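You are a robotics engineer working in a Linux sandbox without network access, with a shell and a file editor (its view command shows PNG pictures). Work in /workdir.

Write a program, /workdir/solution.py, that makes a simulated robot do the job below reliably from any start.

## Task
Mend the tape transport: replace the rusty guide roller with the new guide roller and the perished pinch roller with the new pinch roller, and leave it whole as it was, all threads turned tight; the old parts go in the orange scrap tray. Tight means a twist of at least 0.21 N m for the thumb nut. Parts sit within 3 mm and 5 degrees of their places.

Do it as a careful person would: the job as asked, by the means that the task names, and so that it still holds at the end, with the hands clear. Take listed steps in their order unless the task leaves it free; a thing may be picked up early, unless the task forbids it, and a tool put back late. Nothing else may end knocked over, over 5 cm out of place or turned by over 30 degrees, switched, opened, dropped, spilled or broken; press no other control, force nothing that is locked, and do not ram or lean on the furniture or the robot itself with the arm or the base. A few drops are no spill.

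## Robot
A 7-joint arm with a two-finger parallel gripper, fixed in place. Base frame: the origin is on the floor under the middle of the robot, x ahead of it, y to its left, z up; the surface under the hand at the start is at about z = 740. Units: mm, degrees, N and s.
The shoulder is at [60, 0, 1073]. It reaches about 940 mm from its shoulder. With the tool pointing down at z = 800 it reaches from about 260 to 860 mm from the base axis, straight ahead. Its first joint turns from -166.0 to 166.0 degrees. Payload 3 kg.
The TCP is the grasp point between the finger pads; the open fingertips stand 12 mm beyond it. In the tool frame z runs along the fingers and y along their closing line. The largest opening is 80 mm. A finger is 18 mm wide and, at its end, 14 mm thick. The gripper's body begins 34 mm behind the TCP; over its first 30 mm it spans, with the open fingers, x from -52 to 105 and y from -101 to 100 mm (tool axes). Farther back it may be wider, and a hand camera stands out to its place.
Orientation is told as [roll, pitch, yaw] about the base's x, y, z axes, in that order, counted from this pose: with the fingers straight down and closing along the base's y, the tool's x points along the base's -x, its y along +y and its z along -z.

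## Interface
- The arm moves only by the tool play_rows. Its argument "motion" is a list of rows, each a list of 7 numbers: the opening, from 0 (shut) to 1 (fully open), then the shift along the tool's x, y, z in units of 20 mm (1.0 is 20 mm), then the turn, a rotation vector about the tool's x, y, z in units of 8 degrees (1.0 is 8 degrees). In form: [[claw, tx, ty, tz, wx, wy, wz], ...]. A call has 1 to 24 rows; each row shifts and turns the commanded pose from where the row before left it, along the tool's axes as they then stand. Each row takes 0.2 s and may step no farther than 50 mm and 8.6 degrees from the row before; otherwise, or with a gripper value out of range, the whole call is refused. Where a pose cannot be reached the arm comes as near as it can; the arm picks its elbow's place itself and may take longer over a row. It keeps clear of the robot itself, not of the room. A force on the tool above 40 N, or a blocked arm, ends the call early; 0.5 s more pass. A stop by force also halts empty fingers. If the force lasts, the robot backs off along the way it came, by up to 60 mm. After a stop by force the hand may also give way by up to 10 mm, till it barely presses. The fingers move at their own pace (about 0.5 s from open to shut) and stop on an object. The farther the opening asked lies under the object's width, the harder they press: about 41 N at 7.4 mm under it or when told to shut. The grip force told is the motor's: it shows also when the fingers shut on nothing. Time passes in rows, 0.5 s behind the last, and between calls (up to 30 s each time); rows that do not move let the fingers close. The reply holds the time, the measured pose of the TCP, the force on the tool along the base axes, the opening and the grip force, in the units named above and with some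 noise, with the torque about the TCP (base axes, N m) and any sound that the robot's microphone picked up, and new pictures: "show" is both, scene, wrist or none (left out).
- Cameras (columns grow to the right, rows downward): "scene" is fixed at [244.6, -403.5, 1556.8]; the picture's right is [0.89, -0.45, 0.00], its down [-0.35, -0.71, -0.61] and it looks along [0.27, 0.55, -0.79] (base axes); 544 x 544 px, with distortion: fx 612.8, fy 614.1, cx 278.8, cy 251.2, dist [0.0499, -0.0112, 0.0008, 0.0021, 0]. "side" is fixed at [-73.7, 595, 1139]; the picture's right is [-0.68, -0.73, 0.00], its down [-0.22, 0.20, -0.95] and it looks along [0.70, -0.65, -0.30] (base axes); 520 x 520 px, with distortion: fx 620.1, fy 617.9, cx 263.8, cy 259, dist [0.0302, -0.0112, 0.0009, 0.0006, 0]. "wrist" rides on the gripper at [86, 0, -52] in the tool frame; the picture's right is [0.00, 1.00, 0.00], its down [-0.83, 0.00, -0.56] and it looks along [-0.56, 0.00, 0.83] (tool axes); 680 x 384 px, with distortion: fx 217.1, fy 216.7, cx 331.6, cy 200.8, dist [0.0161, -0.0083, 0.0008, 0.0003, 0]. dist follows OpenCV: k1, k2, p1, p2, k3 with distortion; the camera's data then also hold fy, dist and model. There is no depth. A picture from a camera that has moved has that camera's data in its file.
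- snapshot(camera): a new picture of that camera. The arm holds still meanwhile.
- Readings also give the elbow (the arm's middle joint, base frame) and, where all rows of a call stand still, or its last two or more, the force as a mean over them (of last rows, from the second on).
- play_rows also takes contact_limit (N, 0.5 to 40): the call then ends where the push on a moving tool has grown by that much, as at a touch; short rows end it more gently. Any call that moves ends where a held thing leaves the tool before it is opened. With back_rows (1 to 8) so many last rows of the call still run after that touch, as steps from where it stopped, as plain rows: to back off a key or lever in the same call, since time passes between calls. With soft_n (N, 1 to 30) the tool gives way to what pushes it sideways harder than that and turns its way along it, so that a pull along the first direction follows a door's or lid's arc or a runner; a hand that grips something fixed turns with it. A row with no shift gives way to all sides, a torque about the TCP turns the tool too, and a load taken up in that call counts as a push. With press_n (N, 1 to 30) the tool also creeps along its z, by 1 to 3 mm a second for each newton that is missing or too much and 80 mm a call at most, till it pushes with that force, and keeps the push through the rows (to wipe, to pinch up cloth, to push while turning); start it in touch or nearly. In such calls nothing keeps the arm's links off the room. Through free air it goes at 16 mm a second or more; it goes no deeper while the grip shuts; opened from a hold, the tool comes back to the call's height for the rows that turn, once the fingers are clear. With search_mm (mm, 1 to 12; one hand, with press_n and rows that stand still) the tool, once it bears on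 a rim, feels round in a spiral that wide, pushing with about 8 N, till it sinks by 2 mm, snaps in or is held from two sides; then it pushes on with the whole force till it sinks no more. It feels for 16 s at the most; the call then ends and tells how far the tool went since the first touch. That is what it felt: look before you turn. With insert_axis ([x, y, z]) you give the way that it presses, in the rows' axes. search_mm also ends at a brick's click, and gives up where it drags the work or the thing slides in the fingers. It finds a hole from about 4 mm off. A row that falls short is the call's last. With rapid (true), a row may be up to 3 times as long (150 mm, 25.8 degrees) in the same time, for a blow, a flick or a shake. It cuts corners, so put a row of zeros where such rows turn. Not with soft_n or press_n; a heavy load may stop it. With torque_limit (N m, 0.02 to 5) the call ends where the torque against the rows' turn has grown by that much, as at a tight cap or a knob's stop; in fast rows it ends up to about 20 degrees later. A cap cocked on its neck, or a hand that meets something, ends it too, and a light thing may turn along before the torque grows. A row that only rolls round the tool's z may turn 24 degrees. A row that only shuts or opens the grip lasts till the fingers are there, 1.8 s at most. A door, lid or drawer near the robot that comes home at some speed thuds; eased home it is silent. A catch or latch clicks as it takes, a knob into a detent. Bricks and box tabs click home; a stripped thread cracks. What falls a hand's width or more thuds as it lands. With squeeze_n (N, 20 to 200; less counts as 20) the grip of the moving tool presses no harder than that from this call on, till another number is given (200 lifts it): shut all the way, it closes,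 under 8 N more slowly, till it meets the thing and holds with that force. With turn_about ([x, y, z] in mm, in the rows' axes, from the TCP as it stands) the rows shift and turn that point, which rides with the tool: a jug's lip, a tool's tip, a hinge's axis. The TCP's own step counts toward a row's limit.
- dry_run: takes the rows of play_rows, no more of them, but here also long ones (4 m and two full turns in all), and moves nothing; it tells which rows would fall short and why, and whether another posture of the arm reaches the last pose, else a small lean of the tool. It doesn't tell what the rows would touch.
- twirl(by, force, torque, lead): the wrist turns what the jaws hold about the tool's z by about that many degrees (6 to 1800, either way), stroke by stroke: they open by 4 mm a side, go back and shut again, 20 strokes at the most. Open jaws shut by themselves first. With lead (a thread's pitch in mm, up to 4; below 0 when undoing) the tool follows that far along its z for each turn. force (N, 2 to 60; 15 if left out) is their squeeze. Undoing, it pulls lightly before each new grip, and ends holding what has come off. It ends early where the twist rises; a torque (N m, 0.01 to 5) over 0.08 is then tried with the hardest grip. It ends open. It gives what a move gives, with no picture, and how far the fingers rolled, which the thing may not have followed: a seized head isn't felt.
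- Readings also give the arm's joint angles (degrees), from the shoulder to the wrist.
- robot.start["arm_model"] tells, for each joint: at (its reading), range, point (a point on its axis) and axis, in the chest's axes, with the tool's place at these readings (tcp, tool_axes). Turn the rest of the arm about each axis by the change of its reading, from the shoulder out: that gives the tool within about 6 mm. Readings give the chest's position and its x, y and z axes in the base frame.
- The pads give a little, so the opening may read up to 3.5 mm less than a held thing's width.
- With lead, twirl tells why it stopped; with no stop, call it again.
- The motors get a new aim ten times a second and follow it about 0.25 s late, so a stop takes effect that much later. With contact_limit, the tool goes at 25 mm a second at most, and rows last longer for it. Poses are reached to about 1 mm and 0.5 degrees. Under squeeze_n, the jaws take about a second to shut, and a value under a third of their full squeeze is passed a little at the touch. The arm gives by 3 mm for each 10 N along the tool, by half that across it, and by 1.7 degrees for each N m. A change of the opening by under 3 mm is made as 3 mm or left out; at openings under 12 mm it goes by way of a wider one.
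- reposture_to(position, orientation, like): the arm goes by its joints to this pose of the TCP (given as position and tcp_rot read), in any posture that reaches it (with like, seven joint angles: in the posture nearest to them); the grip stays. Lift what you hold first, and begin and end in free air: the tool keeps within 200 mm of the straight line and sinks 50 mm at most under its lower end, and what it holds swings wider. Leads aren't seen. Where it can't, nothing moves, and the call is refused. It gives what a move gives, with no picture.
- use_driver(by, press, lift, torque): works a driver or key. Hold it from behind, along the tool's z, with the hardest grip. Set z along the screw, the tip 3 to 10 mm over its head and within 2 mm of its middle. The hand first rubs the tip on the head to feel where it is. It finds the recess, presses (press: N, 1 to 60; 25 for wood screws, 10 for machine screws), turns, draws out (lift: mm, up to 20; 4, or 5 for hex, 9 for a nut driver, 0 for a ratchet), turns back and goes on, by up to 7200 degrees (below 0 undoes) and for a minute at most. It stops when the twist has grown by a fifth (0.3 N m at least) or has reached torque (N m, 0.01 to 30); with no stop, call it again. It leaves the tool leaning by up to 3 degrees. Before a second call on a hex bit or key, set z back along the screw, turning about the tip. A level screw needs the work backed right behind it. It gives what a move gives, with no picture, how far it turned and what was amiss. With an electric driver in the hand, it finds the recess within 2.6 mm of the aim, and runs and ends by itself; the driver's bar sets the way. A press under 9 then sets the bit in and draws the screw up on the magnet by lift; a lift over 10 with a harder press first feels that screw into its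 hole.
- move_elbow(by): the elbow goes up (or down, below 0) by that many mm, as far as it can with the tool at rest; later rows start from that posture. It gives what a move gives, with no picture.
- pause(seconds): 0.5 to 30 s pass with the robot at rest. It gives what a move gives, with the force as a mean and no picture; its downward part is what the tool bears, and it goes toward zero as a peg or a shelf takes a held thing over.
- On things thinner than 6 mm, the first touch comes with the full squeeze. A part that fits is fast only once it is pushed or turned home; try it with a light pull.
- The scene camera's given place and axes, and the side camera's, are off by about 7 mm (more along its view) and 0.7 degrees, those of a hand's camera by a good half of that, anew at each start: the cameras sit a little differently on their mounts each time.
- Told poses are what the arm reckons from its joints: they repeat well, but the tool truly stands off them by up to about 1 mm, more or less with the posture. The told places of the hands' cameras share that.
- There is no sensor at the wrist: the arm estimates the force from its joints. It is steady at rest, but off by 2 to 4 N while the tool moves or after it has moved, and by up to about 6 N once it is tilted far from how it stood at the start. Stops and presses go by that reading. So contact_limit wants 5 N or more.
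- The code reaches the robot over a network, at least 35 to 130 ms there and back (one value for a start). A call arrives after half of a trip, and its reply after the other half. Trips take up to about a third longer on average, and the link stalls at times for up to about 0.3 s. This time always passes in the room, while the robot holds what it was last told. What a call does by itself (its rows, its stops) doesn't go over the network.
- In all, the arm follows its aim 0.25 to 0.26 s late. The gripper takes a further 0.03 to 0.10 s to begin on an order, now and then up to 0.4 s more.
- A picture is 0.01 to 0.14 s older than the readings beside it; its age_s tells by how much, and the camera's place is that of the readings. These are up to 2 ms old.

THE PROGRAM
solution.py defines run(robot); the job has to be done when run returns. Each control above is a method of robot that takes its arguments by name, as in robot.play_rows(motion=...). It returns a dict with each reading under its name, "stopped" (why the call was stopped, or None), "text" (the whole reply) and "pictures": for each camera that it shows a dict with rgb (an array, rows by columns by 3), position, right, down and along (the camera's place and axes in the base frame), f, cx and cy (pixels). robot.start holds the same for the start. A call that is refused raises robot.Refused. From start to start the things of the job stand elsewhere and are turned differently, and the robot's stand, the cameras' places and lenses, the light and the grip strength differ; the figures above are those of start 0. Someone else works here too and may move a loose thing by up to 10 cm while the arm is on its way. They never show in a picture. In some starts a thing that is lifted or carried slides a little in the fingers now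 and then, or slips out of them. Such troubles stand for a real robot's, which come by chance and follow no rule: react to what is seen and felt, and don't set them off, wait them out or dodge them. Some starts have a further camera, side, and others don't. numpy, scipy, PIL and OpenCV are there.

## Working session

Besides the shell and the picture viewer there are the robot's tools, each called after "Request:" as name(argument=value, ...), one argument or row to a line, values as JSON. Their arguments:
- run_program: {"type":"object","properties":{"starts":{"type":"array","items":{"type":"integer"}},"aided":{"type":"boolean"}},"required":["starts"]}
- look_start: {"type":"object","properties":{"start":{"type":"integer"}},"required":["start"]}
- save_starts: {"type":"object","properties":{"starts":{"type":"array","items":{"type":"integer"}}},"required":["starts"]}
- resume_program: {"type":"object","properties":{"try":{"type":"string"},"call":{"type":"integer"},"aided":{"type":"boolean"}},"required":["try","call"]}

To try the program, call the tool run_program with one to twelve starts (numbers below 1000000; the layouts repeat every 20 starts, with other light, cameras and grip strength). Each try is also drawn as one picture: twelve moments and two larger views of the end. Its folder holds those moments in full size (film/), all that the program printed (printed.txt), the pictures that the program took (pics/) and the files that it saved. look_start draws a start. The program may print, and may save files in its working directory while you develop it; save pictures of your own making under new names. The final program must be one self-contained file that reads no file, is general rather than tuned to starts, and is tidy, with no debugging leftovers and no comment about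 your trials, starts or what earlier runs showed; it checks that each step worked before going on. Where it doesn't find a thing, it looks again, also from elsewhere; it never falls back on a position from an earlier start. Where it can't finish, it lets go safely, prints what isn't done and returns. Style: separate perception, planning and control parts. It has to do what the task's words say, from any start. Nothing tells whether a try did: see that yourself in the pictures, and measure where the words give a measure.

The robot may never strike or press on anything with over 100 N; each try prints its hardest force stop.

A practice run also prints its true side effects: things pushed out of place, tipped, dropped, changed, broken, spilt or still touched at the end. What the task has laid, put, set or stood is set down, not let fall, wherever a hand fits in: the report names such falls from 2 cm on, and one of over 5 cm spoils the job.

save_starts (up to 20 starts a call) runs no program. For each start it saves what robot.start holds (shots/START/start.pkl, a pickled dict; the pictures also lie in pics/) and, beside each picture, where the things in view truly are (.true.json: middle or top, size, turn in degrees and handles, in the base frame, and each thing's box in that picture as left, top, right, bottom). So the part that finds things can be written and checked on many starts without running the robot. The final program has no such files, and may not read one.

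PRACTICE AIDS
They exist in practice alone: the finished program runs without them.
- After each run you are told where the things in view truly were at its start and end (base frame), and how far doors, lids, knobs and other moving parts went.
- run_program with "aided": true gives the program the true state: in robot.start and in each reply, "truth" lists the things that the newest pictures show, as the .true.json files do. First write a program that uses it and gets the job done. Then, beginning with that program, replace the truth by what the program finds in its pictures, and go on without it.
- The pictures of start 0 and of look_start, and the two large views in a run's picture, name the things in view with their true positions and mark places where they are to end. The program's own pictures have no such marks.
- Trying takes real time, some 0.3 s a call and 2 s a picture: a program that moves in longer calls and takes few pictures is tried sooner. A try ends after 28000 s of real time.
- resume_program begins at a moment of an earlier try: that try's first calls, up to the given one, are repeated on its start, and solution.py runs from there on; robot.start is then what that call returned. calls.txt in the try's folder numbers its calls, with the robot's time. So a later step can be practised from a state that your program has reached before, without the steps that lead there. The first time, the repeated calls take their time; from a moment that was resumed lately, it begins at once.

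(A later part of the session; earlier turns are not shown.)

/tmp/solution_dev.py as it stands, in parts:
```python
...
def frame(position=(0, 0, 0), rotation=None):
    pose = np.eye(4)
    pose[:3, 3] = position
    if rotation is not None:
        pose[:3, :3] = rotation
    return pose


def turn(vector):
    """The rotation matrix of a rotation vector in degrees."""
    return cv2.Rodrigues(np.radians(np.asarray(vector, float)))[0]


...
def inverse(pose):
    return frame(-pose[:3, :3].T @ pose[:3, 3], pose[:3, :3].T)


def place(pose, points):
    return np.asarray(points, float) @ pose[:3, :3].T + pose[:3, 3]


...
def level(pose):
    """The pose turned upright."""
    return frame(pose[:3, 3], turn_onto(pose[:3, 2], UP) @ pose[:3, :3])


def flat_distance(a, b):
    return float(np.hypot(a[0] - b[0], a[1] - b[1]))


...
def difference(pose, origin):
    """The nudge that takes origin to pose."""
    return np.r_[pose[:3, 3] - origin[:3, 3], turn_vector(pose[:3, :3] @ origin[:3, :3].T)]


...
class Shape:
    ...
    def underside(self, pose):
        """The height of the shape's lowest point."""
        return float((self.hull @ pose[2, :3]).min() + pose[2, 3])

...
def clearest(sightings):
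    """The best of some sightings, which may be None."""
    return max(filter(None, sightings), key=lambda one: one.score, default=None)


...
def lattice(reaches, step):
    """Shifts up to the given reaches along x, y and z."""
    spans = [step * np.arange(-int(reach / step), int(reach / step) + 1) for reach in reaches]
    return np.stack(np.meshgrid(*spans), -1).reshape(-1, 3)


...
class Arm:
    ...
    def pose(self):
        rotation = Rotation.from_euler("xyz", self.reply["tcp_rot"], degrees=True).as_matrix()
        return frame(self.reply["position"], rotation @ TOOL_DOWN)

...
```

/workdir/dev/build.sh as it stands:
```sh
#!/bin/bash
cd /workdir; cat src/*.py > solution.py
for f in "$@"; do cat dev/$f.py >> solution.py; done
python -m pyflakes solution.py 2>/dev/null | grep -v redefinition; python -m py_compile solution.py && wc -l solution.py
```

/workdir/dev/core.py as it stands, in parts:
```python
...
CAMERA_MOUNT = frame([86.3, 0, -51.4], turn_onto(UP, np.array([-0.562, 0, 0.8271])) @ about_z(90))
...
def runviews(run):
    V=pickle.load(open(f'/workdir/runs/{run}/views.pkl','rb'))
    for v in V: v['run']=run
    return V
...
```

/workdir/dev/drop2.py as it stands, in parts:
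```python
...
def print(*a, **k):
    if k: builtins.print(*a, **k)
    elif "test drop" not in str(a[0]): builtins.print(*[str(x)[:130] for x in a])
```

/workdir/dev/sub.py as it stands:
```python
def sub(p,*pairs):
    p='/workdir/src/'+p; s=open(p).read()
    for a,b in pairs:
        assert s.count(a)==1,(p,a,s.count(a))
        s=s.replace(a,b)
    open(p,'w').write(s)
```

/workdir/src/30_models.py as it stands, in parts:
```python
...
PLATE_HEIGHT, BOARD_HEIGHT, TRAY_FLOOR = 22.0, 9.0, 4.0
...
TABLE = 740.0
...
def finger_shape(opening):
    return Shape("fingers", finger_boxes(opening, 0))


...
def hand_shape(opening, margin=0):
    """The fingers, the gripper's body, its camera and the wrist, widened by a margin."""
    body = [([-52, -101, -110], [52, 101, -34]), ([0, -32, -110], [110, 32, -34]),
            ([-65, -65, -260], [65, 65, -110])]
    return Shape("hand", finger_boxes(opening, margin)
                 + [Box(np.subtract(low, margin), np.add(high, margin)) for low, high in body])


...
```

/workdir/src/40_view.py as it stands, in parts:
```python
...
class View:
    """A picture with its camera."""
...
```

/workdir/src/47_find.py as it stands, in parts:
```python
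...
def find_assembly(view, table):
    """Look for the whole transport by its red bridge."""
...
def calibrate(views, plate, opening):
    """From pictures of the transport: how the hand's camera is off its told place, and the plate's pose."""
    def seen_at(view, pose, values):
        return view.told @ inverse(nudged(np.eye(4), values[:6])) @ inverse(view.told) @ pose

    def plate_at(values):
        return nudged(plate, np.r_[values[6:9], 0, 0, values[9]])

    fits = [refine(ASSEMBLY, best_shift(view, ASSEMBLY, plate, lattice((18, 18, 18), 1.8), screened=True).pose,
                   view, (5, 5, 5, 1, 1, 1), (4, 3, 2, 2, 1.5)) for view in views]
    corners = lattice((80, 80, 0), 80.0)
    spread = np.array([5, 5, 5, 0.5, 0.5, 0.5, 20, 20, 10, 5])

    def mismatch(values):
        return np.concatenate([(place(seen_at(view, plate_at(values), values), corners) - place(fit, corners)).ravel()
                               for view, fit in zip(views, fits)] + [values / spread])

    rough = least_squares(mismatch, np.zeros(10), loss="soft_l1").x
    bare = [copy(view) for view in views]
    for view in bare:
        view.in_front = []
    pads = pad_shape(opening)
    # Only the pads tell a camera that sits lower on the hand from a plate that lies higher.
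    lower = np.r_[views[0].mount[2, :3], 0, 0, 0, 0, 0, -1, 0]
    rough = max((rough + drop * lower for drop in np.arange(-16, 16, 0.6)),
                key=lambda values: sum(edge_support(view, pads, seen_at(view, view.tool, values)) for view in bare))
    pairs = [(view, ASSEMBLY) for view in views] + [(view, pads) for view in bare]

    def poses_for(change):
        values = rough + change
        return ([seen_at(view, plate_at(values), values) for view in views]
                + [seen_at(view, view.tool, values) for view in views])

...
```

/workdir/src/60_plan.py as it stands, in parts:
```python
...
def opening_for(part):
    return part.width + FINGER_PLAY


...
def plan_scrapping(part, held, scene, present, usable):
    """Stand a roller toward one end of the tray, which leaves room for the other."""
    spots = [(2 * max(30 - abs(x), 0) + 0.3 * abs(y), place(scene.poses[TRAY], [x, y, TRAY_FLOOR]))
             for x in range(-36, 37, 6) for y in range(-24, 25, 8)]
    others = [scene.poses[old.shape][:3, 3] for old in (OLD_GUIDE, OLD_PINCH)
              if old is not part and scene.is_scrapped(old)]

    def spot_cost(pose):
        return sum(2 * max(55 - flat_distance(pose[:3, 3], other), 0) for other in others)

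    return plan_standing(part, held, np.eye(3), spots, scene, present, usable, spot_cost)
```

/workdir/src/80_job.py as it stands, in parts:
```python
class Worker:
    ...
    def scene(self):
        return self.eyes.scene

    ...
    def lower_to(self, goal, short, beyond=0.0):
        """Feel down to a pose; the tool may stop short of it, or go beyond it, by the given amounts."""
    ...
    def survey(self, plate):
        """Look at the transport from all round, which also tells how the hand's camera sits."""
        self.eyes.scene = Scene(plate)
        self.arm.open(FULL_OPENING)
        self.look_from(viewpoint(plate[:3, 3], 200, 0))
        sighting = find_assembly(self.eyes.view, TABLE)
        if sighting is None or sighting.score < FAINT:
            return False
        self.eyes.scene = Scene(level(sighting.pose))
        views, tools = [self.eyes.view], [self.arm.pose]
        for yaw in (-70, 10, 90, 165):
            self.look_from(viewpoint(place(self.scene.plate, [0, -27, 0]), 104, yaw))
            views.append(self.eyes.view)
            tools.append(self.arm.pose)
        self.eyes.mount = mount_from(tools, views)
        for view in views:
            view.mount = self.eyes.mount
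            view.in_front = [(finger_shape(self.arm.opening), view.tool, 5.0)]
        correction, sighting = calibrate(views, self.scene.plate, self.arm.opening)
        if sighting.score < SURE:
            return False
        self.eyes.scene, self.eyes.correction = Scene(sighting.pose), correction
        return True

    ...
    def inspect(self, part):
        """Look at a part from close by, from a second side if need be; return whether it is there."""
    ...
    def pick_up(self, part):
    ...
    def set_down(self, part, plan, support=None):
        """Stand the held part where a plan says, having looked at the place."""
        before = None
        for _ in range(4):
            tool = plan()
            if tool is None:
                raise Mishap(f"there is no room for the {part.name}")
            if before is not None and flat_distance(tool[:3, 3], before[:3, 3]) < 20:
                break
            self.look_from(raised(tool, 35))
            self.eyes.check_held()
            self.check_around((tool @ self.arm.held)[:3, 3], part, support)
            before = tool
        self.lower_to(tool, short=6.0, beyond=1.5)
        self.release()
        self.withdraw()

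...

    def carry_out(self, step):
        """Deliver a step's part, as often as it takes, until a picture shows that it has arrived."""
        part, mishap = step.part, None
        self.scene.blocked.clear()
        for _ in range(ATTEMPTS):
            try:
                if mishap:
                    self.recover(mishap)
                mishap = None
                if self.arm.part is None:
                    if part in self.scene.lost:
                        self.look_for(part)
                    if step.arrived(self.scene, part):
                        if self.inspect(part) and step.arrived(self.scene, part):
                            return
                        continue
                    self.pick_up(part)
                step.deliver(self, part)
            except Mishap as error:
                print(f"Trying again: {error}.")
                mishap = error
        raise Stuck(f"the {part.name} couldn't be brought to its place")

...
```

Request:
resume_program(
  try="037_start1008",
  call=106,
)

```text
start 1008: the program ran to its end; ended at 222 s after 0 calls; force stops 0; side effects: tt bridge is still touched; picture: runs/050_start1008/film.png
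truly, at the start (base frame, mm): guide roller middle [237.0, 741.0, 761.0], turned -45.0 degrees; pinch roller middle [252.0, 675.0, 761.0], turned -179.0 degrees; roller bridge middle [390.0, 531.0, 803.0], turned -45.0 degrees; thumb nut middle [390.0, 531.0, 814.0], turned -45.0 degrees; rusty guide roller middle [357.0, 564.0, 786.0], turned -45.0 degrees; perished pinch roller middle [422.0, 499.0, 786.0], turned -45.0 degrees; orange scrap tray top [617.0, 365.0, 744.0], turned -42.0 degrees
truly, at the end (base frame, mm): guide roller middle [237.0, 741.0, 761.0], turned -45.0 degrees; pinch roller middle [252.0, 675.0, 761.0], turned -179.0 degrees; roller bridge middle [276.0, 460.0, 744.0], turned -45.0 degrees; thumb nut middle [383.0, 396.0, 747.0], turned 76.0 degrees; rusty guide roller middle [357.0, 563.0, 786.0], turned -45.0 degrees; perished pinch roller middle [422.0, 498.0, 786.0], turned -45.0 degrees; orange scrap tray top [617.0, 365.0, 744.0], turned -42.0 degrees; tape transport plate middle [413.0, 554.0, 777.0], turned -45.0 degrees; roller board middle [254.0, 710.0, 750.0], turned -45.0 degrees; scrap tray middle [617.0, 365.0, 755.0], turned -42.0 degrees; modular synthesiser middle [302.0, 766.0, 501.0], turned -45.0 degrees; tape transport leaflet middle [611.0, 753.0, 873.0], turned -45.0 degrees
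start 221.8 [275.7, 459.4, 753.8] [0.1, -0.1, 135.3] F [0.4, 0.7, 2.2] T [-0.21, 0.13, 0.21] 17.6 None None
```

Request:
resume_program(
  try="037_start1008",
  call=107,
)

```text
start 1008: the program ran to its end; ended at 223 s after 0 calls; force stops 1, the hardest at 40 N; side effects: none; picture: runs/051_start1008/film.png
truly, at the start (base frame, mm): guide roller middle [237.0, 741.0, 761.0], turned -45.0 degrees; pinch roller middle [252.0, 675.0, 761.0], turned -179.0 degrees; roller bridge middle [390.0, 531.0, 803.0], turned -45.0 degrees; thumb nut middle [390.0, 531.0, 814.0], turned -45.0 degrees; rusty guide roller middle [357.0, 564.0, 786.0], turned -45.0 degrees; perished pinch roller middle [422.0, 499.0, 786.0], turned -45.0 degrees; orange scrap tray top [617.0, 365.0, 744.0], turned -42.0 degrees
truly, at the end (base frame, mm): guide roller middle [237.0, 741.0, 761.0], turned -45.0 degrees; pinch roller middle [252.0, 675.0, 761.0], turned -179.0 degrees; roller bridge middle [276.0, 460.0, 744.0], turned -45.0 degrees; rusty guide roller middle [357.0, 563.0, 786.0], turned -45.0 degrees; perished pinch roller middle [422.0, 498.0, 786.0], turned -45.0 degrees; orange scrap tray top [617.0, 365.0, 744.0], turned -42.0 degrees; tape transport plate middle [413.0, 554.0, 777.0], turned -45.0 degrees; roller board middle [254.0, 710.0, 750.0], turned -45.0 degrees; scrap tray middle [617.0, 365.0, 755.0], turned -42.0 degrees; modular synthesiser middle [302.0, 766.0, 501.0], turned -45.0 degrees; tape transport leaflet middle [611.0, 753.0, 873.0], turned -45.0 degrees
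start 222.7 [275.7, 459.0, 752.5] [0.1, -0.1, 135.3] F [0.1, 0.0, 0.8] T [-0.24, 0.12, 0.06] 27.5 stopped in row 1: the force on the tool passed its limit at 40 N (the readings are from after the stop); the commanded pose is now the measured one 1, the hardest at 40 N
```

```bash
cd /workdir && cat > /tmp/x.py <<'E'
from sub import sub
sub('80_job.py',('''        self.lower_to(tool, short=6.0, beyond=1.5)
''','''        spare = hand_shape(opening_for(part)).underside(tool) - part.shape.underside(tool @ self.arm.held)
        self.lower_to(tool, short=6.0, beyond=np.clip(spare - 1.2, 0.0, 1.5))
'''),
('''    def carry_out(self, step):''','''    def confirm(self, step):
        return self.inspect(step.part) and step.arrived(self.scene, step.part)

    def carry_out(self, step):'''),
('''                        if self.inspect(part) and step.arrived(self.scene, part):
                            return
                        continue
                    self.pick_up(part)
                step.deliver(self, part)
''','''                        if self.confirm(step):
                            return
                        continue
                    self.pick_up(part)
                step.deliver(self, part)
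                if self.confirm(step):
                    return
'''))
sub('60_plan.py',('''    spots = [(2 * max(30 - abs(x), 0) + 0.3 * abs(y), place(scene.poses[TRAY], [x, y, TRAY_FLOOR]))
             for x in range(-36, 37, 6) for y in range(-24, 25, 8)]
''','''    spots = [(2 * max(30 - abs(x), 0) + 0.3 * abs(y), place(scene.poses[TRAY], [x, y, TRAY_FLOOR]))
             for x in range(-36, 37, 6) for y in range(-24, 25, 8)]
    spots = [(cost + 0.15 * flat_distance(spot, present[:3, 3]), spot) for cost, spot in spots]
'''))
E
cd dev; PYTHONPATH=.:$PYTHONPATH python /tmp/x.py; cd ..; cat src/45_fit.py
cat > dev/calstress.py <<'E'
from core import *
def stress(run,offs):
    V=runviews(run)[:5]
    base=None
    for off in offs:
        views=[]
        for v in V:
            pic=dict(v['pic'],rgb=cv2.imdecode(v['png'],1))
            w=View(pic,CAMERA_MOUNT); mount=runviews.mount if hasattr(runviews,'mount') else None
            m=runviews(run)[6].get('mount',CAMERA_MOUNT); C=runviews(run)[6]['correction']
            E=frame(off[:3],turn(off[3:]))          # wanted correction
            w.told=w.told@C@inverse(E); w.pose=w.told; w.mount=m@C@inverse(E)
            views.append(w)
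        t=time.time()
        s=find_assembly(views[0],TABLE)
        for w in views: w.in_front=[(finger_shape(80),w.tool,5.0)]
        c,s2=calibrate(views,level(s.pose),80.0)
        print(run,off,f'first {s.score:.2f} cal {s2.score:.2f}',difference(c,E),s2.pose[:3,3],f'{time.time()-t:.1f}s',flush=True)
if __name__=='__main__':
    for run in sys.argv[1:]:
        stress(run,[np.array(o,float) for o in ([0,0,0,0,0,0],[0,0,-20,0,0,0],[5,8,-26,.5,.8,0],[-5,-8,-26,-.8,.5,.5],[0,0,20,0,0,0],[8,6,26,.8,-.5,0],[-8,-8,24,-.8,0,.6])])
E
cd dev; python calstress.py 040_start1008 & python calstress.py 040_start1001; wait
```

```text
Sighting = namedtuple("Sighting", "pose score")


def clearest(sightings):
    """The best of some sightings, which may be None."""
    return max(filter(None, sightings), key=lambda one: one.score, default=None)


def align(pairs, poses_for, spread, reaches):
    """Find the values at which shapes lie on the edges in their pictures.

    pairs holds (view, shape); poses_for(values) gives a pose for each pair; spread tells how far
    each value is expected to be from zero; reaches are the search widths of the rounds in pixels.
    """
    spread = np.maximum(spread, 1e-4)
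    values = np.zeros(len(spread))
    for reach in reaches:
        matches = []
        for (view, shape), pose in zip(pairs, poses_for(values)):
            edges, at, normals = view.visible_edges(shape, pose)
            offsets, contrast = view.find_edges(at, normals, edges.cue, reach)
            matches.append((view, edges.points, at + offsets[:, None] * normals,
                            normals * (contrast / np.hypot(contrast, 8.0))[:, None]))

        def misses(trial):
            return np.concatenate([((view.project(place(pose, points)) - found) * normals).sum(1)
                                   for (view, points, found, normals), pose
                                   in zip(matches, poses_for(trial))])

        miss = misses(values)
        slopes = np.stack([(misses(values + step) - miss) / 0.01 for step in 0.01 * np.eye(len(values))], 1)
        change = np.zeros(len(values))
        for tolerance in (0.6 * reach, 0.4 * reach, 0.3 * reach):
            weights = 1 / (1 + ((miss + slopes @ change) / tolerance) ** 2) ** 2
            change = -np.linalg.solve(slopes.T @ (slopes * weights[:, None]) + np.diag(spread ** -2),
                                      slopes.T @ (weights * miss) + values / spread ** 2)
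        values = values + change
    return values


def refine(shape, pose, view, spread, reaches=(3, 2.5, 2, 1.5, 1.5)):
    return nudged(pose, align([(view, shape)], lambda values: [nudged(pose, values)], spread, reaches))


def is_made_of(colours, material):
    low, high = np.array(material, np.float32).T
    return ((colours >= low) & (colours <= high)).all(-1)


def edge_weights(edges):
    return np.where(edges.cue == CREASE, 0.3, 1.0)


def confirmed_edges(view, shape, pose):
    """The shape's edge samples in sight, and how well the picture confirms each, from 0 to 1."""
    edges, at, normals = view.visible_edges(shape, pose)
    offsets, contrast = view.find_edges(at, normals, edges.cue, 2.0)
    return edges, contrast ** 2 / (contrast ** 2 + 25) * np.exp(-0.5 * (offsets / 0.8) ** 2)


def edge_support(view, shape, pose):
    """The share of the shape's outline that the picture confirms."""
    edges, found = confirmed_edges(view, shape, pose)
    weights = edge_weights(edges)
    whole = edge_weights(view.visible_edges(shape, pose, screened=False)[0]).sum()
    return float(found @ weights / max(weights.sum(), 0.5 * whole, 20.0))


def visible_share(view, shape, pose):
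    """How much of the outline that faces the camera is in the picture and not behind something."""
    eye = place(inverse(pose), view.eye)
    return len(view.visible_edges(shape, pose)[1]) / max(shape.edges(eye).facing.sum(), 1)


def colour_support(view, shape, pose):
    """The share of the shape's visible surface that has its material's colour, or may have it under glare."""
    right = [np.ones(1)]
    for material, points in shape.patches(place(inverse(pose), view.eye)):
        points = place(pose, points)
        points = points[view.shows(points) & ~view.hides(points, shape)]
        colours = sample(view.colours, view.project(points))
        washed_out = is_made_of(colours * [1, 1.6, 1.6], material) | is_made_of(colours * [1, 2.6, 2.6], material)
        glare = 0.8 * washed_out * (colours[:, 0] > 4.6) + 0.7 * (colours[:, 0] > 5.4)
        right.append(np.minimum(is_made_of(colours, material) + glare, 1))
    return float(np.concatenate(right).mean())


def judge(shape, pose, view):
    return Sighting(pose, edge_support(view, shape, pose) * (0.2 + 0.8 * colour_support(view, shape, pose)))


def judge_strictly(shape, pose, view):
    """Seen edge-on, a round part's outline suits any straight edges; so its bore has to show, too."""
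    edges, found = confirmed_edges(view, shape, pose)
    bore = np.hypot(*edges.points[:, :2].T) < 4
    shown = 1.0 if shape is BRIDGE.shape else min(found[bore].sum() / max(bore.sum(), 15) / 0.6, 1.0)
    return Sighting(pose, judge(shape, pose, view).score * (0.6 + 0.4 * shown))


def best_shift(view, shape, pose, shifts, screened=False):
    """Try the shape at many shifts from a pose; return the one that suits the edges best."""
    edges, _, normals = view.visible_edges(shape, pose, screened)
    if len(normals) < 12:
        return Sighting(pose, 0.0)
    some = slice(None, None, 1 + len(normals) // 250)
    points, normals = place(pose, edges.points[some]), normals[some]
    weights = edge_weights(edges)[some]
    direction = np.rint(np.arctan2(normals[:, 1], normals[:, 0]) / np.pi * DIRECTIONS).astype(int) % DIRECTIONS
    pixels = np.rint(view.project(points + shifts[:, None])).astype(int)
    x, y = np.moveaxis(np.clip(pixels, 0, view.size - 1), -1, 0)
    scores = (view.edge_maps[direction, y, x] * view.contains(pixels, 1)) @ weights / weights.sum()
    return Sighting(shifted(pose, shifts[scores.argmax()]), float(scores.max()))


def lattice(reaches, step):
    """Shifts up to the given reaches along x, y and z."""
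    spans = [step * np.arange(-int(reach / step), int(reach / step) + 1) for reach in reaches]
    return np.stack(np.meshgrid(*spans), -1).reshape(-1, 3)


def best_of(shape, guesses, view, spread, count, admits=lambda shape, pose, view: True, rate=judge):
    """Refine the most promising of some rough sightings; return the best one, if any."""
    tried, best = [], None
    for guess in sorted(guesses, key=lambda one: -one.score):
        if sum(flat_distance(guess.pose[:3, 3], pose[:3, 3]) < 15 for pose in tried) >= max(4, count // 3):
            continue
        if not admits(shape, guess.pose, view):
            continue
        tried.append(guess.pose)
        sighting = rate(shape, refine(shape, guess.pose, view, spread), view)
        if (best is None or sighting.score > best.score) and admits(shape, sighting.pose, view):
            best = sighting
        if len(tried) == count:
            break
    return best
040_start1001 [0. 0. 0. 0. 0. 0.] first 0.79 cal 0.75 [ 0.05 -0.05 -0.05 -0.02 -0.02  0.02] [448.42 378.62 762.52] 6.9s
040_start1008 [0. 0. 0. 0. 0. 0.] first 0.63 cal 0.67 [-0.01 -0.05 -0.05 -0.02  0.01 -0.01] [413.34 555.02 762.22] 8.6s
040_start1001 [  0.   0. -20.   0.   0.   0.] first 0.40 cal 0.74 [ 0.06 -0.04 -0.05 -0.02 -0.02  0.02] [448.42 378.62 762.52] 6.4s
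040_start1008 [  0.   0. -20.   0.   0.   0.] first 0.36 cal 0.65 [ 0.   -0.05 -0.05 -0.02  0.   -0.  ] [413.35 555.01 762.22] 6.1s
040_start1001 [  5.    8.  -26.    0.5   0.8   0. ] first 0.30 cal 0.73 [ 0.11 -0.04 -0.05 -0.02 -0.04  0.04] [448.42 378.61 762.52] 6.3s
040_start1008 [  5.    8.  -26.    0.5   0.8   0. ] first 0.17 cal 0.29 [ 0.09 -1.92  2.84  0.02 -0.03  0.03] [413.38 554.98 758.73] 6.1s
040_start1001 [ -5.   -8.  -26.   -0.8   0.5   0.5] first 0.39 cal 0.05 [ 0.46  5.37  5.68 -0.05 -0.71  1.29] [454.95 383.15 760.75] 6.4s
040_start1008 [ -5.   -8.  -26.   -0.8   0.5   0.5] first 0.29 cal 0.05 [-2.92  2.74  5.81 -0.14 -0.03  0.59] [418.74 558.57 759.28] 6.9s
040_start1001 [ 0.  0. 20.  0.  0.  0.] first 0.78 cal 0.75 [ 0.07 -0.05 -0.05 -0.02 -0.03  0.03] [448.42 378.62 762.52] 6.5s
040_start1008 [ 0.  0. 20.  0.  0.  0.] first 0.64 cal 0.67 [-0.01 -0.06 -0.05 -0.02  0.   -0.01] [413.34 555.01 762.22] 7.3s
040_start1001 [ 8.   6.  26.   0.8 -0.5  0. ] first 0.50 cal 0.28 [ 0.68  2.77 -4.04 -0.01 -0.22  0.21] [448.44 378.54 767.4 ] 6.0s
040_start1008 [ 8.   6.  26.   0.8 -0.5  0. ] first 0.64 cal 0.28 [-0.22  2.36 -3.44 -0.02  0.1  -0.1 ] [413.29 555.05 766.37] 7.1s
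040_start1001 [-8.  -8.  24.  -0.8  0.   0.6] first 0.42 cal 0.28 [ 0.54  2.63 -4.1  -0.01 -0.19  0.19] [448.44 378.55 767.36] 5.6s
040_start1008 [-8.  -8.  24.  -0.8  0.   0.6] first 0.35 cal 0.28 [-0.25  2.26 -3.49 -0.02  0.08 -0.09] [413.29 555.05 766.36] 6.4s
```

```bash
cd /workdir && cat > /tmp/x.py <<'E'
from sub import sub
sub('47_find.py',('lattice((18, 18, 18), 1.8)','lattice((29, 29, 18), 1.8)'),('np.arange(-16, 16, 0.6)','np.arange(-27, 27, 0.6)'))
sub('80_job.py',('''        sighting = find_assembly(self.eyes.view, TABLE)
        if sighting is None''','''        sighting = clearest(find_assembly(self.eyes.view, TABLE + error) for error in (-14, 0, 14))
        if sighting is None'''))
E
cd dev; PYTHONPATH=.:$PYTHONPATH python /tmp/x.py
sed -i 's/s=find_assembly(views\[0\],TABLE)/s=clearest(find_assembly(views[0],TABLE+e) for e in (-14,0,14))/' calstress.py
python calstress.py 040_start1008 & python calstress.py 040_start1001; wait
```

```text
040_start1001 [0. 0. 0. 0. 0. 0.] first 0.79 cal 0.75 [ 0.05 -0.05 -0.05 -0.02 -0.02  0.02] [448.42 378.62 762.52] 15.8s
040_start1008 [0. 0. 0. 0. 0. 0.] first 0.64 cal 0.67 [-0.01 -0.05 -0.05 -0.02  0.01 -0.01] [413.35 555.01 762.22] 21.1s
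040_start1001 [  0.   0. -20.   0.   0.   0.] first 0.79 cal 0.74 [ 0.06 -0.04 -0.05 -0.02 -0.02  0.02] [448.42 378.62 762.52] 14.6s
040_start1008 [  0.   0. -20.   0.   0.   0.] first 0.63 cal 0.65 [-0.02 -0.05 -0.05 -0.02  0.01 -0.01] [413.34 555.01 762.23] 14.3s
040_start1001 [  5.    8.  -26.    0.5   0.8   0. ] first 0.79 cal 0.73 [ 0.11 -0.04 -0.05 -0.02 -0.04  0.04] [448.42 378.61 762.52] 15.5s
040_start1008 [  5.    8.  -26.    0.5   0.8   0. ] first 0.64 cal 0.65 [ 0.07 -0.05 -0.05 -0.02 -0.03  0.03] [413.36 555.   762.21] 14.7s
040_start1001 [ -5.   -8.  -26.   -0.8   0.5   0.5] first 0.78 cal 0.74 [ 0.09 -0.05 -0.05 -0.02 -0.03  0.03] [448.42 378.62 762.52] 14.8s
040_start1008 [ -5.   -8.  -26.   -0.8   0.5   0.5] first 0.63 cal 0.66 [ 0.01 -0.05 -0.05 -0.02 -0.    0.  ] [413.35 555.01 762.22] 16.3s
040_start1001 [ 0.  0. 20.  0.  0.  0.] first 0.79 cal 0.75 [ 0.08 -0.05 -0.05 -0.02 -0.03  0.03] [448.42 378.62 762.52] 15.3s
040_start1008 [ 0.  0. 20.  0.  0.  0.] first 0.64 cal 0.67 [-0.   -0.06 -0.05 -0.02  0.   -0.  ] [413.34 555.01 762.22] 19.0s
040_start1001 [ 8.   6.  26.   0.8 -0.5  0. ] first 0.79 cal 0.75 [ 0.   -0.04 -0.05 -0.02 -0.    0.  ] [448.41 378.63 762.53] 14.6s
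040_start1008 [ 8.   6.  26.   0.8 -0.5  0. ] first 0.65 cal 0.66 [-0.07 -0.06 -0.05 -0.02  0.03 -0.03] [413.33 555.02 762.21] 18.7s
040_start1001 [-8.  -8.  24.  -0.8  0.   0.6] first 0.78 cal 0.73 [ 0.04 -0.06 -0.05 -0.02 -0.02  0.01] [448.42 378.62 762.51] 14.4s
040_start1008 [-8.  -8.  24.  -0.8  0.   0.6] first 0.63 cal 0.67 [-0.07 -0.05 -0.05 -0.02  0.02 -0.03] [413.33 555.02 762.22] 17.7s
```

```bash
cd /workdir && dev/build.sh && python dev/lint.py | head -20
```

```text
2152 solution.py
unused inner surface
unused spacing hull
unused low finger_boxes
unused high finger_boxes
unused clear edge_maps
unused direction edge_maps
unused shifts find_plate
unused rotations resting_stances
unused shifts polished
unused shifts find_held
unused values poses_for
unused heights floors
unused needs plan_route
unused height sweep_poses
unused is_free ways_out
unused tool plan_standing
[] []
arm set()
scene set()
eyes set()
```

Request:
run_program(
  starts=[1010,1011,1012,1013,1014,1015,1016,1017,1018,1019,1020,1021],
)

```text
start 1010: the program ran to its end; ended at 583 s after 327 calls; force stops 0; side effects: none; picture: runs/052_start1010/film.png
truly, at the start (base frame, mm): guide roller middle [587.0, -182.0, 761.0], turned 45.0 degrees; pinch roller middle [559.0, -127.0, 757.0], turned 54.0 degrees; roller bridge middle [354.0, -354.0, 803.0], turned -135.0 degrees; thumb nut middle [354.0, -354.0, 814.0], turned -135.0 degrees; rusty guide roller middle [387.0, -322.0, 786.0], turned -135.0 degrees; perished pinch roller middle [322.0, -387.0, 786.0], turned -135.0 degrees; orange scrap tray top [204.0, -548.0, 744.0], turned -129.0 degrees; scrap tray middle [204.0, -548.0, 755.0], turned -129.0 degrees; tape transport plate middle [378.0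, -378.0, 777.0], turned -135.0 degrees
truly, at the end (base frame, mm): guide roller middle [386.0, -321.0, 786.0], turned -24.0 degrees; pinch roller middle [321.0, -386.0, 786.0], turned 68.0 degrees; roller bridge middle [354.0, -354.0, 803.0], turned -135.0 degrees; thumb nut middle [353.0, -354.0, 814.0], turned 49.0 degrees; rusty guide roller middle [227.0, -520.0, 756.0], turned -140.0 degrees; perished pinch roller middle [196.0, -558.0, 756.0], turned -135.0 degrees; orange scrap tray top [204.0, -548.0, 744.0], turned -129.0 degrees; scrap tray middle [204.0, -548.0, 755.0], turned -129.0 degrees; red patch lead middle [172.0, -788.0, 743.0]; tape transport plate middle [378.0, -378.0, 777.0], turned -135.0 degrees; blue patch lead middle [123.0, -837.0, 743.0]; red patch plug middle [268.0, -855.0, 747.0], turned -135.0 degrees; red patch plug middle [240.0, -883.0, 747.0], turned -135.0 degrees; tape transport leaflet middle [576.0, -576.0, 873.0], turned -135.0 degrees; blue patch plug middle [218.0, -904.0, 747.0], turned -135.0 degrees; blue patch plug middle [190.0, -933.0, 747.0], turned -135.0 degrees
The tape transport is mended.

start 1011: the program ran to its end; ended at 680 s after 369 calls; force stops 0; side effects: none; picture: runs/052_start1011/film.png
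truly, at the start (base frame, mm): guide roller middle [472.0, 334.0, 761.0], turned -86.0 degrees; pinch roller middle [529.0, 303.0, 761.0], turned -89.0 degrees; roller bridge middle [501.0, 100.0, 803.0], turned -90.0 degrees; thumb nut middle [501.0, 100.0, 814.0], turned -90.0 degrees; rusty guide roller middle [501.0, 146.0, 786.0], turned -90.0 degrees; perished pinch roller middle [501.0, 54.0, 786.0], turned -90.0 degrees; orange scrap tray top [542.0, -159.0, 744.0], turned -100.0 degrees; roller board middle [518.0, 333.0, 750.0], turned -89.0 degrees
truly, at the end (base frame, mm): guide roller middle [499.0, 145.0, 786.0], turned -106.0 degrees; pinch roller middle [500.0, 53.0, 786.0], turned -120.0 degrees; roller bridge middle [500.0, 99.0, 803.0], turned -90.0 degrees; thumb nut middle [499.0, 99.0, 814.0], turned 109.0 degrees; rusty guide roller middle [549.0, -125.0, 756.0], turned -104.0 degrees; perished pinch roller middle [539.0, -172.0, 756.0], turned -110.0 degrees; orange scrap tray top [542.0, -159.0, 744.0], turned -100.0 degrees; scrap tray middle [542.0, -159.0, 755.0], turned -100.0 degrees; red patch lead middle [679.0, -335.0, 743.0]; pole board middle [600.0, -241.0, 653.0], turned -90.0 degrees; tape transport plate middle [533.0, 100.0, 777.0], turned -90.0 degrees; blue patch lead middle [679.0, -405.0, 743.0]; red patch plug middle [794.0, -315.0, 747.0], turned -90.0 degrees; red patch plug middle [794.0, -355.0, 747.0], turned -90.0 degrees; blue patch plug middle [794.0, -385.0, 747.0], turned -90.0 degrees; tape transport leaflet middle [815.0, 100.0, 873.0], turned -90.0 degrees
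Trying again: the fingers missed the roller bridge.
Trying again: the roller bridge isn't where it was.
The tape transport is mended.

start 1012: the program ran to its end; ended at 573 s after 322 calls; force stops 0; side effects: none; picture: runs/052_start1012/film.png
truly, at the start (base frame, mm): guide roller middle [220.0, 542.0, 761.0], turned 50.0 degrees; pinch roller middle [313.0, 464.0, 758.0], turned -15.0 degrees; roller bridge middle [425.0, 354.0, 803.0], turned -45.0 degrees; thumb nut middle [425.0, 354.0, 814.0], turned -45.0 degrees; rusty guide roller middle [392.0, 387.0, 786.0], turned -45.0 degrees; perished pinch roller middle [457.0, 322.0, 786.0], turned -45.0 degrees; orange scrap tray top [632.0, 209.0, 744.0], turned -35.0 degrees; roller board middle [279.0, 534.0, 750.0], turned -45.0 degrees
truly, at the end (base frame, mm): guide roller middle [392.0, 386.0, 786.0], turned 30.0 degrees; pinch roller middle [457.0, 321.0, 786.0], turned -7.0 degrees; roller bridge middle [425.0, 354.0, 803.0], turned -45.0 degrees; thumb nut middle [425.0, 353.0, 814.0], turned -88.0 degrees; rusty guide roller middle [604.0, 229.0, 756.0], turned -45.0 degrees; perished pinch roller middle [643.0, 202.0, 756.0], turned -29.0 degrees; orange scrap tray top [632.0, 209.0, 744.0], turned -35.0 degrees; scrap tray middle [632.0, 209.0, 755.0], turned -35.0 degrees; red patch lead middle [858.0, 173.0, 743.0]; tape transport plate middle [449.0, 378.0, 777.0], turned -45.0 degrees; blue patch lead middle [908.0, 123.0, 743.0]; red patch plug middle [925.0, 268.0, 747.0], turned -45.0 degrees; red patch plug middle [954.0, 240.0, 747.0], turned -45.0 degrees; blue patch plug middle [975.0, 219.0, 747.0], turned -45.0 degrees; tape transport leaflet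 middle [647.0, 576.0, 873.0], turned -45.0 degrees; blue patch plug middle [1003.0, 191.0, 747.0], turned -45.0 degrees
The tape transport is mended.

start 1013: the program ran to its end; ended at 555 s after 315 calls; force stops 0; side effects: none; picture: runs/052_start1013/film.png
truly, at the start (base frame, mm): guide roller middle [212.0, 652.0, 761.0], turned 19.0 degrees; pinch roller middle [274.0, 603.0, 761.0], turned -54.0 degrees; roller bridge middle [390.0, 460.0, 803.0], turned -45.0 degrees; thumb nut middle [390.0, 460.0, 814.0], turned -45.0 degrees; rusty guide roller middle [357.0, 493.0, 786.0], turned -45.0 degrees; perished pinch roller middle [422.0, 428.0, 786.0], turned -45.0 degrees; orange scrap tray top [617.0, 293.0, 744.0], turned -28.0 degrees; roller board middle [244.0, 640.0, 750.0], turned -45.0 degrees
truly, at the end (base frame, mm): guide roller middle [356.0, 491.0, 786.0], turned 9.0 degrees; pinch roller middle [422.0, 427.0, 786.0], turned -104.0 degrees; roller bridge middle [389.0, 459.0, 803.0], turned -45.0 degrees; thumb nut middle [389.0, 459.0, 814.0], turned 140.0 degrees; rusty guide roller middle [586.0, 310.0, 756.0], turned -35.0 degrees; perished pinch roller middle [628.0, 287.0, 756.0], turned -30.0 degrees; orange scrap tray top [617.0, 293.0, 744.0], turned -28.0 degrees; scrap tray middle [617.0, 293.0, 755.0], turned -28.0 degrees; red patch lead middle [823.0, 278.0, 743.0]; blue patch lead middle [872.0, 229.0, 743.0]; red patch plug middle [890.0, 374.0, 747.0], turned -45.0 degrees; tape transport plate middle [413.0, 483.0, 777.0], turned -45.0 degrees; red patch plug middle [919.0, 346.0, 747.0], turned -45.0 degrees; blue patch plug middle [940.0, 325.0, 747.0], turned -45.0 degrees;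 blue patch plug middle [968.0, 296.0, 747.0], turned -45.0 degrees; tape transport leaflet middle [611.0, 682.0, 873.0], turned -45.0 degrees
The tape transport is mended.

start 1014: the program ran to its end; ended at 600 s after 355 calls; force stops 0; side effects: none; picture: runs/052_start1014/film.png
truly, at the start (base frame, mm): guide roller middle [633.0, 286.0, 761.0], turned 22.0 degrees; pinch roller middle [652.0, 225.0, 761.0], turned -93.0 degrees; roller bridge middle [651.0, 0.0, 803.0], turned -90.0 degrees; thumb nut middle [651.0, 0.0, 814.0], turned -90.0 degrees; rusty guide roller middle [651.0, 46.0, 786.0], turned -90.0 degrees; perished pinch roller middle [651.0, -46.0, 786.0], turned -90.0 degrees; orange scrap tray top [684.0, -279.0, 744.0], turned -98.0 degrees; scrap tray middle [684.0, -279.0, 755.0], turned -98.0 degrees; tape transport plate middle [685.0, 0.0, 777.0], turned -90.0 degrees
truly, at the end (base frame, mm): guide roller middle [650.0, 46.0, 786.0], turned 22.0 degrees; pinch roller middle [651.0, -46.0, 786.0], turned -93.0 degrees; roller bridge middle [651.0, -1.0, 803.0], turned -90.0 degrees; thumb nut middle [651.0, 0.0, 814.0], turned 99.0 degrees; rusty guide roller middle [690.0, -244.0, 756.0], turned -55.0 degrees; perished pinch roller middle [682.0, -298.0, 756.0], turned 90.0 degrees; orange scrap tray top [684.0, -280.0, 744.0], turned -98.0 degrees; scrap tray middle [684.0, -280.0, 755.0], turned -98.0 degrees; red patch lead middle [829.0, -435.0, 743.0]; pole board middle [750.0, -341.0, 653.0], turned -90.0 degrees; blue patch lead middle [829.0, -505.0, 743.0]; red patch plug middle [944.0, -415.0, 747.0], turned -90.0 degrees; tape transport plate middle [685.0, 0.0, 777.0], turned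 -90.0 degrees; red patch plug middle [944.0, -455.0, 747.0], turned -90.0 degrees; blue patch plug middle [944.0, -485.0, 747.0], turned -90.0 degrees; order board middle [755.0, -401.0, 579.0], turned -90.0 degrees
Trying again: the roller bridge left the fingers.
The tape transport is mended.

start 1015: the program ran to its end; ended at 543 s after 312 calls; force stops 0; side effects: none; picture: runs/052_start1015/film.png
truly, at the start (base frame, mm): guide roller middle [200.0, 558.0, 761.0], turned 109.0 degrees; pinch roller middle [272.0, 555.0, 761.0], turned -45.0 degrees; roller bridge middle [389.0, 390.0, 803.0], turned -45.0 degrees; thumb nut middle [389.0, 390.0, 814.0], turned -45.0 degrees; rusty guide roller middle [357.0, 422.0, 786.0], turned -45.0 degrees; perished pinch roller middle [422.0, 357.0, 786.0], turned -45.0 degrees; orange scrap tray top [598.0, 222.0, 744.0], turned -64.0 degrees; roller board middle [244.0, 569.0, 750.0], turned -45.0 degrees; tape transport plate middle [413.0, 414.0, 777.0], turned -45.0 degrees
truly, at the end (base frame, mm): guide roller middle [356.0, 422.0, 786.0], turned 89.0 degrees; pinch roller middle [421.0, 357.0, 786.0], turned -65.0 degrees; roller bridge middle [389.0, 390.0, 803.0], turned -45.0 degrees; thumb nut middle [389.0, 389.0, 814.0], turned -148.0 degrees; rusty guide roller middle [582.0, 256.0, 756.0], turned -55.0 degrees; perished pinch roller middle [606.0, 214.0, 756.0], turned -54.0 degrees; orange scrap tray top [598.0, 222.0, 744.0], turned -64.0 degrees; scrap tray middle [598.0, 222.0, 755.0], turned -64.0 degrees; red patch lead middle [823.0, 208.0, 743.0]; tape transport plate middle [413.0, 414.0, 777.0], turned -45.0 degrees; blue patch lead middle [872.0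, 159.0, 743.0]; red patch plug middle [890.0, 304.0, 747.0], turned -45.0 degrees; red patch plug middle [918.0, 275.0, 747.0], turned -45.0 degrees; blue patch plug middle [940.0, 254.0, 747.0], turned -45.0 degrees; blue patch plug middle [968.0, 226.0, 747.0], turned -45.0 degrees; tape transport leaflet middle [611.0, 612.0, 873.0], turned -45.0 degrees
Trying again: the thumb nut left the fingers.
The tape transport is mended.

start 1016: the program ran to its end; ended at 576 s after 339 calls; force stops 0; side effects: none; picture: runs/052_start1016/film.png
truly, at the start (base frame, mm): guide roller middle [200.0, 572.0, 752.0], turned -42.0 degrees; pinch roller middle [91.0, 650.0, 761.0], turned 135.0 degrees; roller bridge middle [319.0, 460.0, 803.0], turned -45.0 degrees; thumb nut middle [319.0, 460.0, 814.0], turned -45.0 degrees; rusty guide roller middle [286.0, 493.0, 786.0], turned -45.0 degrees; perished pinch roller middle [351.0, 428.0, 786.0], turned -45.0 degrees; orange scrap tray top [547.0, 281.0, 744.0], turned -25.0 degrees; tape transport plate middle [343.0, 484.0, 777.0], turned -45.0 degrees; tape transport leaflet middle [541.0, 682.0, 873.0], turned -45.0 degrees; scrap tray middle [547.0, 281.0, 755.0], turned -25.0 degrees; roller board middle [136.0, 663.0, 750.0], turned -51.0 degrees
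truly, at the end (base frame, mm): guide roller middle [286.0, 491.0, 786.0], turned -41.0 degrees; pinch roller middle [352.0, 427.0, 786.0], turned 125.0 degrees; roller bridge middle [319.0, 459.0, 803.0], turned -45.0 degrees; thumb nut middle [318.0, 459.0, 814.0], turned 148.0 degrees; rusty guide roller middle [515.0, 297.0, 756.0], turned -35.0 degrees; perished pinch roller middle [558.0, 277.0, 756.0], turned -90.0 degrees; orange scrap tray top [547.0, 281.0, 744.0], turned -25.0 degrees; scrap tray middle [547.0, 281.0, 755.0], turned -25.0 degrees; red patch lead middle [752.0, 278.0, 743.0]; pole board middle [630.0, 289.0, 653.0], turned -45.0 degrees; blue patch lead middle [802.0, 229.0, 743.0]; red patch plug middle [820.0, 374.0, 747.0], turned -45.0 degrees; tape transport plate middle [342.0, 483.0, 777.0], turned -45.0 degrees; red patch plug middle [848.0, 346.0, 747.0], turned -45.0 degrees; blue patch plug middle [869.0, 325.0, 747.0], turned -45.0 degrees; blue patch plug middle [897.0, 296.0, 747.0], turned -45.0 degrees
The tape transport is mended.

start 1017: the program ran to its end; ended at 553 s after 314 calls; force stops 0; side effects: none; picture: runs/052_start1017/film.png
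truly, at the start (base frame, mm): guide roller middle [177.0, 564.0, 761.0], turned -148.0 degrees; pinch roller middle [225.0, 525.0, 761.0], turned 73.0 degrees; roller bridge middle [354.0, 425.0, 803.0], turned -45.0 degrees; thumb nut middle [354.0, 425.0, 814.0], turned -45.0 degrees; rusty guide roller middle [322.0, 457.0, 786.0], turned -45.0 degrees; perished pinch roller middle [387.0, 392.0, 786.0], turned -45.0 degrees; orange scrap tray top [548.0, 269.0, 744.0], turned -43.0 degrees; scrap tray middle [548.0, 269.0, 755.0], turned -43.0 degrees
truly, at the end (base frame, mm): guide roller middle [321.0, 456.0, 786.0], turned -149.0 degrees; pinch roller middle [386.0, 392.0, 786.0], turned 113.0 degrees; roller bridge middle [353.0, 424.0, 803.0], turned -45.0 degrees; thumb nut middle [353.0, 424.0, 814.0], turned 141.0 degrees; rusty guide roller middle [522.0, 294.0, 756.0], turned -50.0 degrees; perished pinch roller middle [558.0, 261.0, 756.0], turned -14.0 degrees; orange scrap tray top [548.0, 269.0, 744.0], turned -43.0 degrees; scrap tray middle [548.0, 269.0, 755.0], turned -43.0 degrees; red patch lead middle [788.0, 243.0, 743.0]; tape transport plate middle [377.0, 448.0, 777.0], turned -45.0 degrees; blue patch lead middle [837.0, 194.0, 743.0]; red patch plug middle [855.0, 339.0, 747.0], turned -45.0 degrees; red patch plug middle [883.0, 310.0, 747.0], turned -45.0 degrees; blue patch plug middle [904.0, 289.0, 747.0], turned -45.0 degrees; tape transport leaflet middle [576.0, 647.0, 873.0], turned -45.0 degrees; blue patch plug middle [933.0, 261.0, 747.0], turned -45.0 degrees
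The tape transport is mended.

start 1018: the program ran to its end; ended at 549 s after 319 calls; force stops 0; side effects: none; picture: runs/052_start1018/film.png
truly, at the start (base frame, mm): guide roller middle [242.0, 590.0, 761.0], turned 66.0 degrees; pinch roller middle [251.0, 479.0, 759.0], turned -37.0 degrees; roller bridge middle [425.0, 354.0, 803.0], turned -45.0 degrees; thumb nut middle [425.0, 354.0, 814.0], turned -45.0 degrees; rusty guide roller middle [392.0, 387.0, 786.0], turned -45.0 degrees; perished pinch roller middle [457.0, 322.0, 786.0], turned -45.0 degrees; orange scrap tray top [603.0, 208.0, 744.0], turned -25.0 degrees; scrap tray middle [603.0, 208.0, 755.0], turned -25.0 degrees; tape transport plate middle [449.0, 378.0, 777.0], turned -45.0 degrees
truly, at the end (base frame, mm): guide roller middle [392.0, 385.0, 786.0], turned 66.0 degrees; pinch roller middle [458.0, 320.0, 786.0], turned -71.0 degrees; roller bridge middle [425.0, 353.0, 803.0], turned -45.0 degrees; thumb nut middle [425.0, 353.0, 814.0], turned 87.0 degrees; rusty guide roller middle [572.0, 224.0, 756.0], turned -45.0 degrees; perished pinch roller middle [614.0, 203.0, 756.0], turned -89.0 degrees; orange scrap tray top [603.0, 208.0, 744.0], turned -25.0 degrees; scrap tray middle [603.0, 208.0, 755.0], turned -25.0 degrees; tape transport plate middle [449.0, 377.0, 777.0], turned -45.0 degrees; red patch lead middle [858.0, 172.0, 743.0]; pole board middle [736.0, 183.0, 653.0], turned -45.0 degrees; blue patch lead middle [908.0, 123.0, 743.0]; red patch plug middle [926.0, 268.0, 747.0], turned -45.0 degrees; tape transport leaflet middle [647.0, 576.0, 873.0], turned -45.0 degrees; red patch plug middle [954.0, 240.0, 747.0], turned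 -45.0 degrees; blue patch plug middle [975.0, 218.0, 747.0], turned -45.0 degrees
The tape transport is mended.

start 1019: the program ran to its end; ended at 551 s after 321 calls; force stops 0; side effects: none; picture: runs/052_start1019/film.png
truly, at the start (base frame, mm): guide roller middle [263.0, 653.0, 761.0], turned 20.0 degrees; pinch roller middle [200.0, 598.0, 757.0], turned 10.0 degrees; roller bridge middle [389.0, 460.0, 803.0], turned -45.0 degrees; thumb nut middle [389.0, 460.0, 814.0], turned -45.0 degrees; rusty guide roller middle [357.0, 493.0, 786.0], turned -45.0 degrees; perished pinch roller middle [422.0, 428.0, 786.0], turned -45.0 degrees; orange scrap tray top [617.0, 295.0, 744.0], turned -43.0 degrees; tape transport plate middle [413.0, 485.0, 777.0], turned -45.0 degrees; scrap tray middle [617.0, 295.0, 755.0], turned -43.0 degrees
truly, at the end (base frame, mm): guide roller middle [357.0, 492.0, 786.0], turned 20.0 degrees; pinch roller middle [422.0, 427.0, 786.0], turned -22.0 degrees; roller bridge middle [390.0, 459.0, 803.0], turned -45.0 degrees; thumb nut middle [389.0, 459.0, 814.0], turned 143.0 degrees; rusty guide roller middle [591.0, 320.0, 756.0], turned -49.0 degrees; perished pinch roller middle [626.0, 288.0, 756.0], turned -13.0 degrees; orange scrap tray top [617.0, 295.0, 744.0], turned -43.0 degrees; scrap tray middle [617.0, 295.0, 755.0], turned -43.0 degrees; red patch lead middle [823.0, 279.0, 743.0]; blue patch lead middle [872.0, 229.0, 743.0]; red patch plug middle [890.0, 374.0, 747.0], turned -45.0 degrees; tape transport plate middle [413.0, 483.0, 777.0], turned -45.0 degrees; red patch plug middle [918.0, 346.0, 747.0], turned -45.0 degrees; blue patch plug middle [940.0, 325.0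, 747.0], turned -45.0 degrees; blue patch plug middle [968.0, 297.0, 747.0], turned -45.0 degrees; tape transport leaflet middle [611.0, 682.0, 873.0], turned -45.0 degrees
The tape transport is mended.

start 1020: the program ran to its end; ended at 585 s after 329 calls; force stops 0; side effects: none; picture: runs/052_start1020/film.png
truly, at the start (base frame, mm): guide roller middle [509.0, 327.0, 761.0], turned 131.0 degrees; pinch roller middle [535.0, 250.0, 761.0], turned -90.0 degrees; roller bridge middle [501.0, 50.0, 803.0], turned -90.0 degrees; thumb nut middle [501.0, 50.0, 814.0], turned -90.0 degrees; rusty guide roller middle [501.0, 96.0, 786.0], turned -90.0 degrees; perished pinch roller middle [501.0, 4.0, 786.0], turned -90.0 degrees; orange scrap tray top [528.0, -191.0, 744.0], turned -87.0 degrees; scrap tray middle [528.0, -191.0, 755.0], turned -87.0 degrees; tape transport plate middle [535.0, 50.0, 777.0], turned -90.0 degrees; tape transport leaflet middle [815.0, 50.0, 873.0], turned -90.0 degrees; red patch lead middle [679.0, -385.0, 743.0]
truly, at the end (base frame, mm): guide roller middle [500.0, 96.0, 786.0], turned 131.0 degrees; pinch roller middle [500.0, 4.0, 786.0], turned -130.0 degrees; roller bridge middle [500.0, 49.0, 803.0], turned -90.0 degrees; thumb nut middle [500.0, 50.0, 814.0], turned 104.0 degrees; rusty guide roller middle [526.0, -156.0, 756.0], turned -89.0 degrees; perished pinch roller middle [529.0, -204.0, 756.0], turned -95.0 degrees; orange scrap tray top [528.0, -191.0, 744.0], turned -87.0 degrees; scrap tray middle [528.0, -191.0, 755.0], turned -87.0 degrees; red patch lead middle [679.0, -385.0, 743.0]; tape transport plate middle [534.0, 50.0, 777.0], turned -90.0 degrees; blue patch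 lead middle [679.0, -455.0, 743.0]; red patch plug middle [794.0, -365.0, 747.0], turned -90.0 degrees; red patch plug middle [794.0, -405.0, 747.0], turned -90.0 degrees; tape transport leaflet middle [815.0, 50.0, 873.0], turned -90.0 degrees; blue patch plug middle [794.0, -435.0, 747.0], turned -90.0 degrees; blue patch plug middle [794.0, -475.0, 747.0], turned -90.0 degrees
Trying again: the fingers missed the roller bridge.
Trying again: the roller bridge isn't where it was.
The tape transport is mended.

start 1021: the program ran to its end; ended at 543 s after 317 calls; force stops 0; side effects: none; picture: runs/052_start1021/film.png
truly, at the start (base frame, mm): guide roller middle [212.0, 524.0, 761.0], turned 84.0 degrees; pinch roller middle [304.0, 470.0, 761.0], turned -84.0 degrees; roller bridge middle [425.0, 354.0, 803.0], turned -45.0 degrees; thumb nut middle [425.0, 354.0, 814.0], turned -45.0 degrees; rusty guide roller middle [392.0, 387.0, 786.0], turned -45.0 degrees; perished pinch roller middle [457.0, 322.0, 786.0], turned -45.0 degrees; orange scrap tray top [625.0, 208.0, 744.0], turned -63.0 degrees; tape transport plate middle [449.0, 378.0, 777.0], turned -45.0 degrees; scrap tray middle [625.0, 208.0, 755.0], turned -63.0 degrees; roller board middle [288.0, 519.0, 750.0], turned -43.0 degrees
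truly, at the end (base frame, mm): guide roller middle [392.0, 386.0, 786.0], turned 85.0 degrees; pinch roller middle [457.0, 321.0, 786.0], turned -34.0 degrees; roller bridge middle [425.0, 354.0, 803.0], turned -45.0 degrees; thumb nut middle [424.0, 354.0, 814.0], turned 93.0 degrees; rusty guide roller middle [610.0, 241.0, 756.0], turned -75.0 degrees; perished pinch roller middle [632.0, 198.0, 756.0], turned -49.0 degrees; orange scrap tray top [626.0, 208.0, 744.0], turned -63.0 degrees; scrap tray middle [626.0, 208.0, 755.0], turned -63.0 degrees; red patch lead middle [858.0, 173.0, 743.0]; tape transport plate middle [448.0, 378.0, 777.0], turned -45.0 degrees; blue patch lead middle [908.0, 123.0, 743.0]; red patch plug middle [925.0, 268.0, 747.0], turned -45.0 degrees; red patch plug middle [954.0, 240.0, 747.0], turned -45.0 degrees; tape transport leaflet middle [647.0, 576.0, 873.0], turned -45.0 degrees; blue patch plug middle [975.0, 219.0, 747.0], turned -45.0 degrees; blue patch plug middle [1003.0, 191.0, 747.0], turned -45.0 degrees
The tape transport is mended.
```

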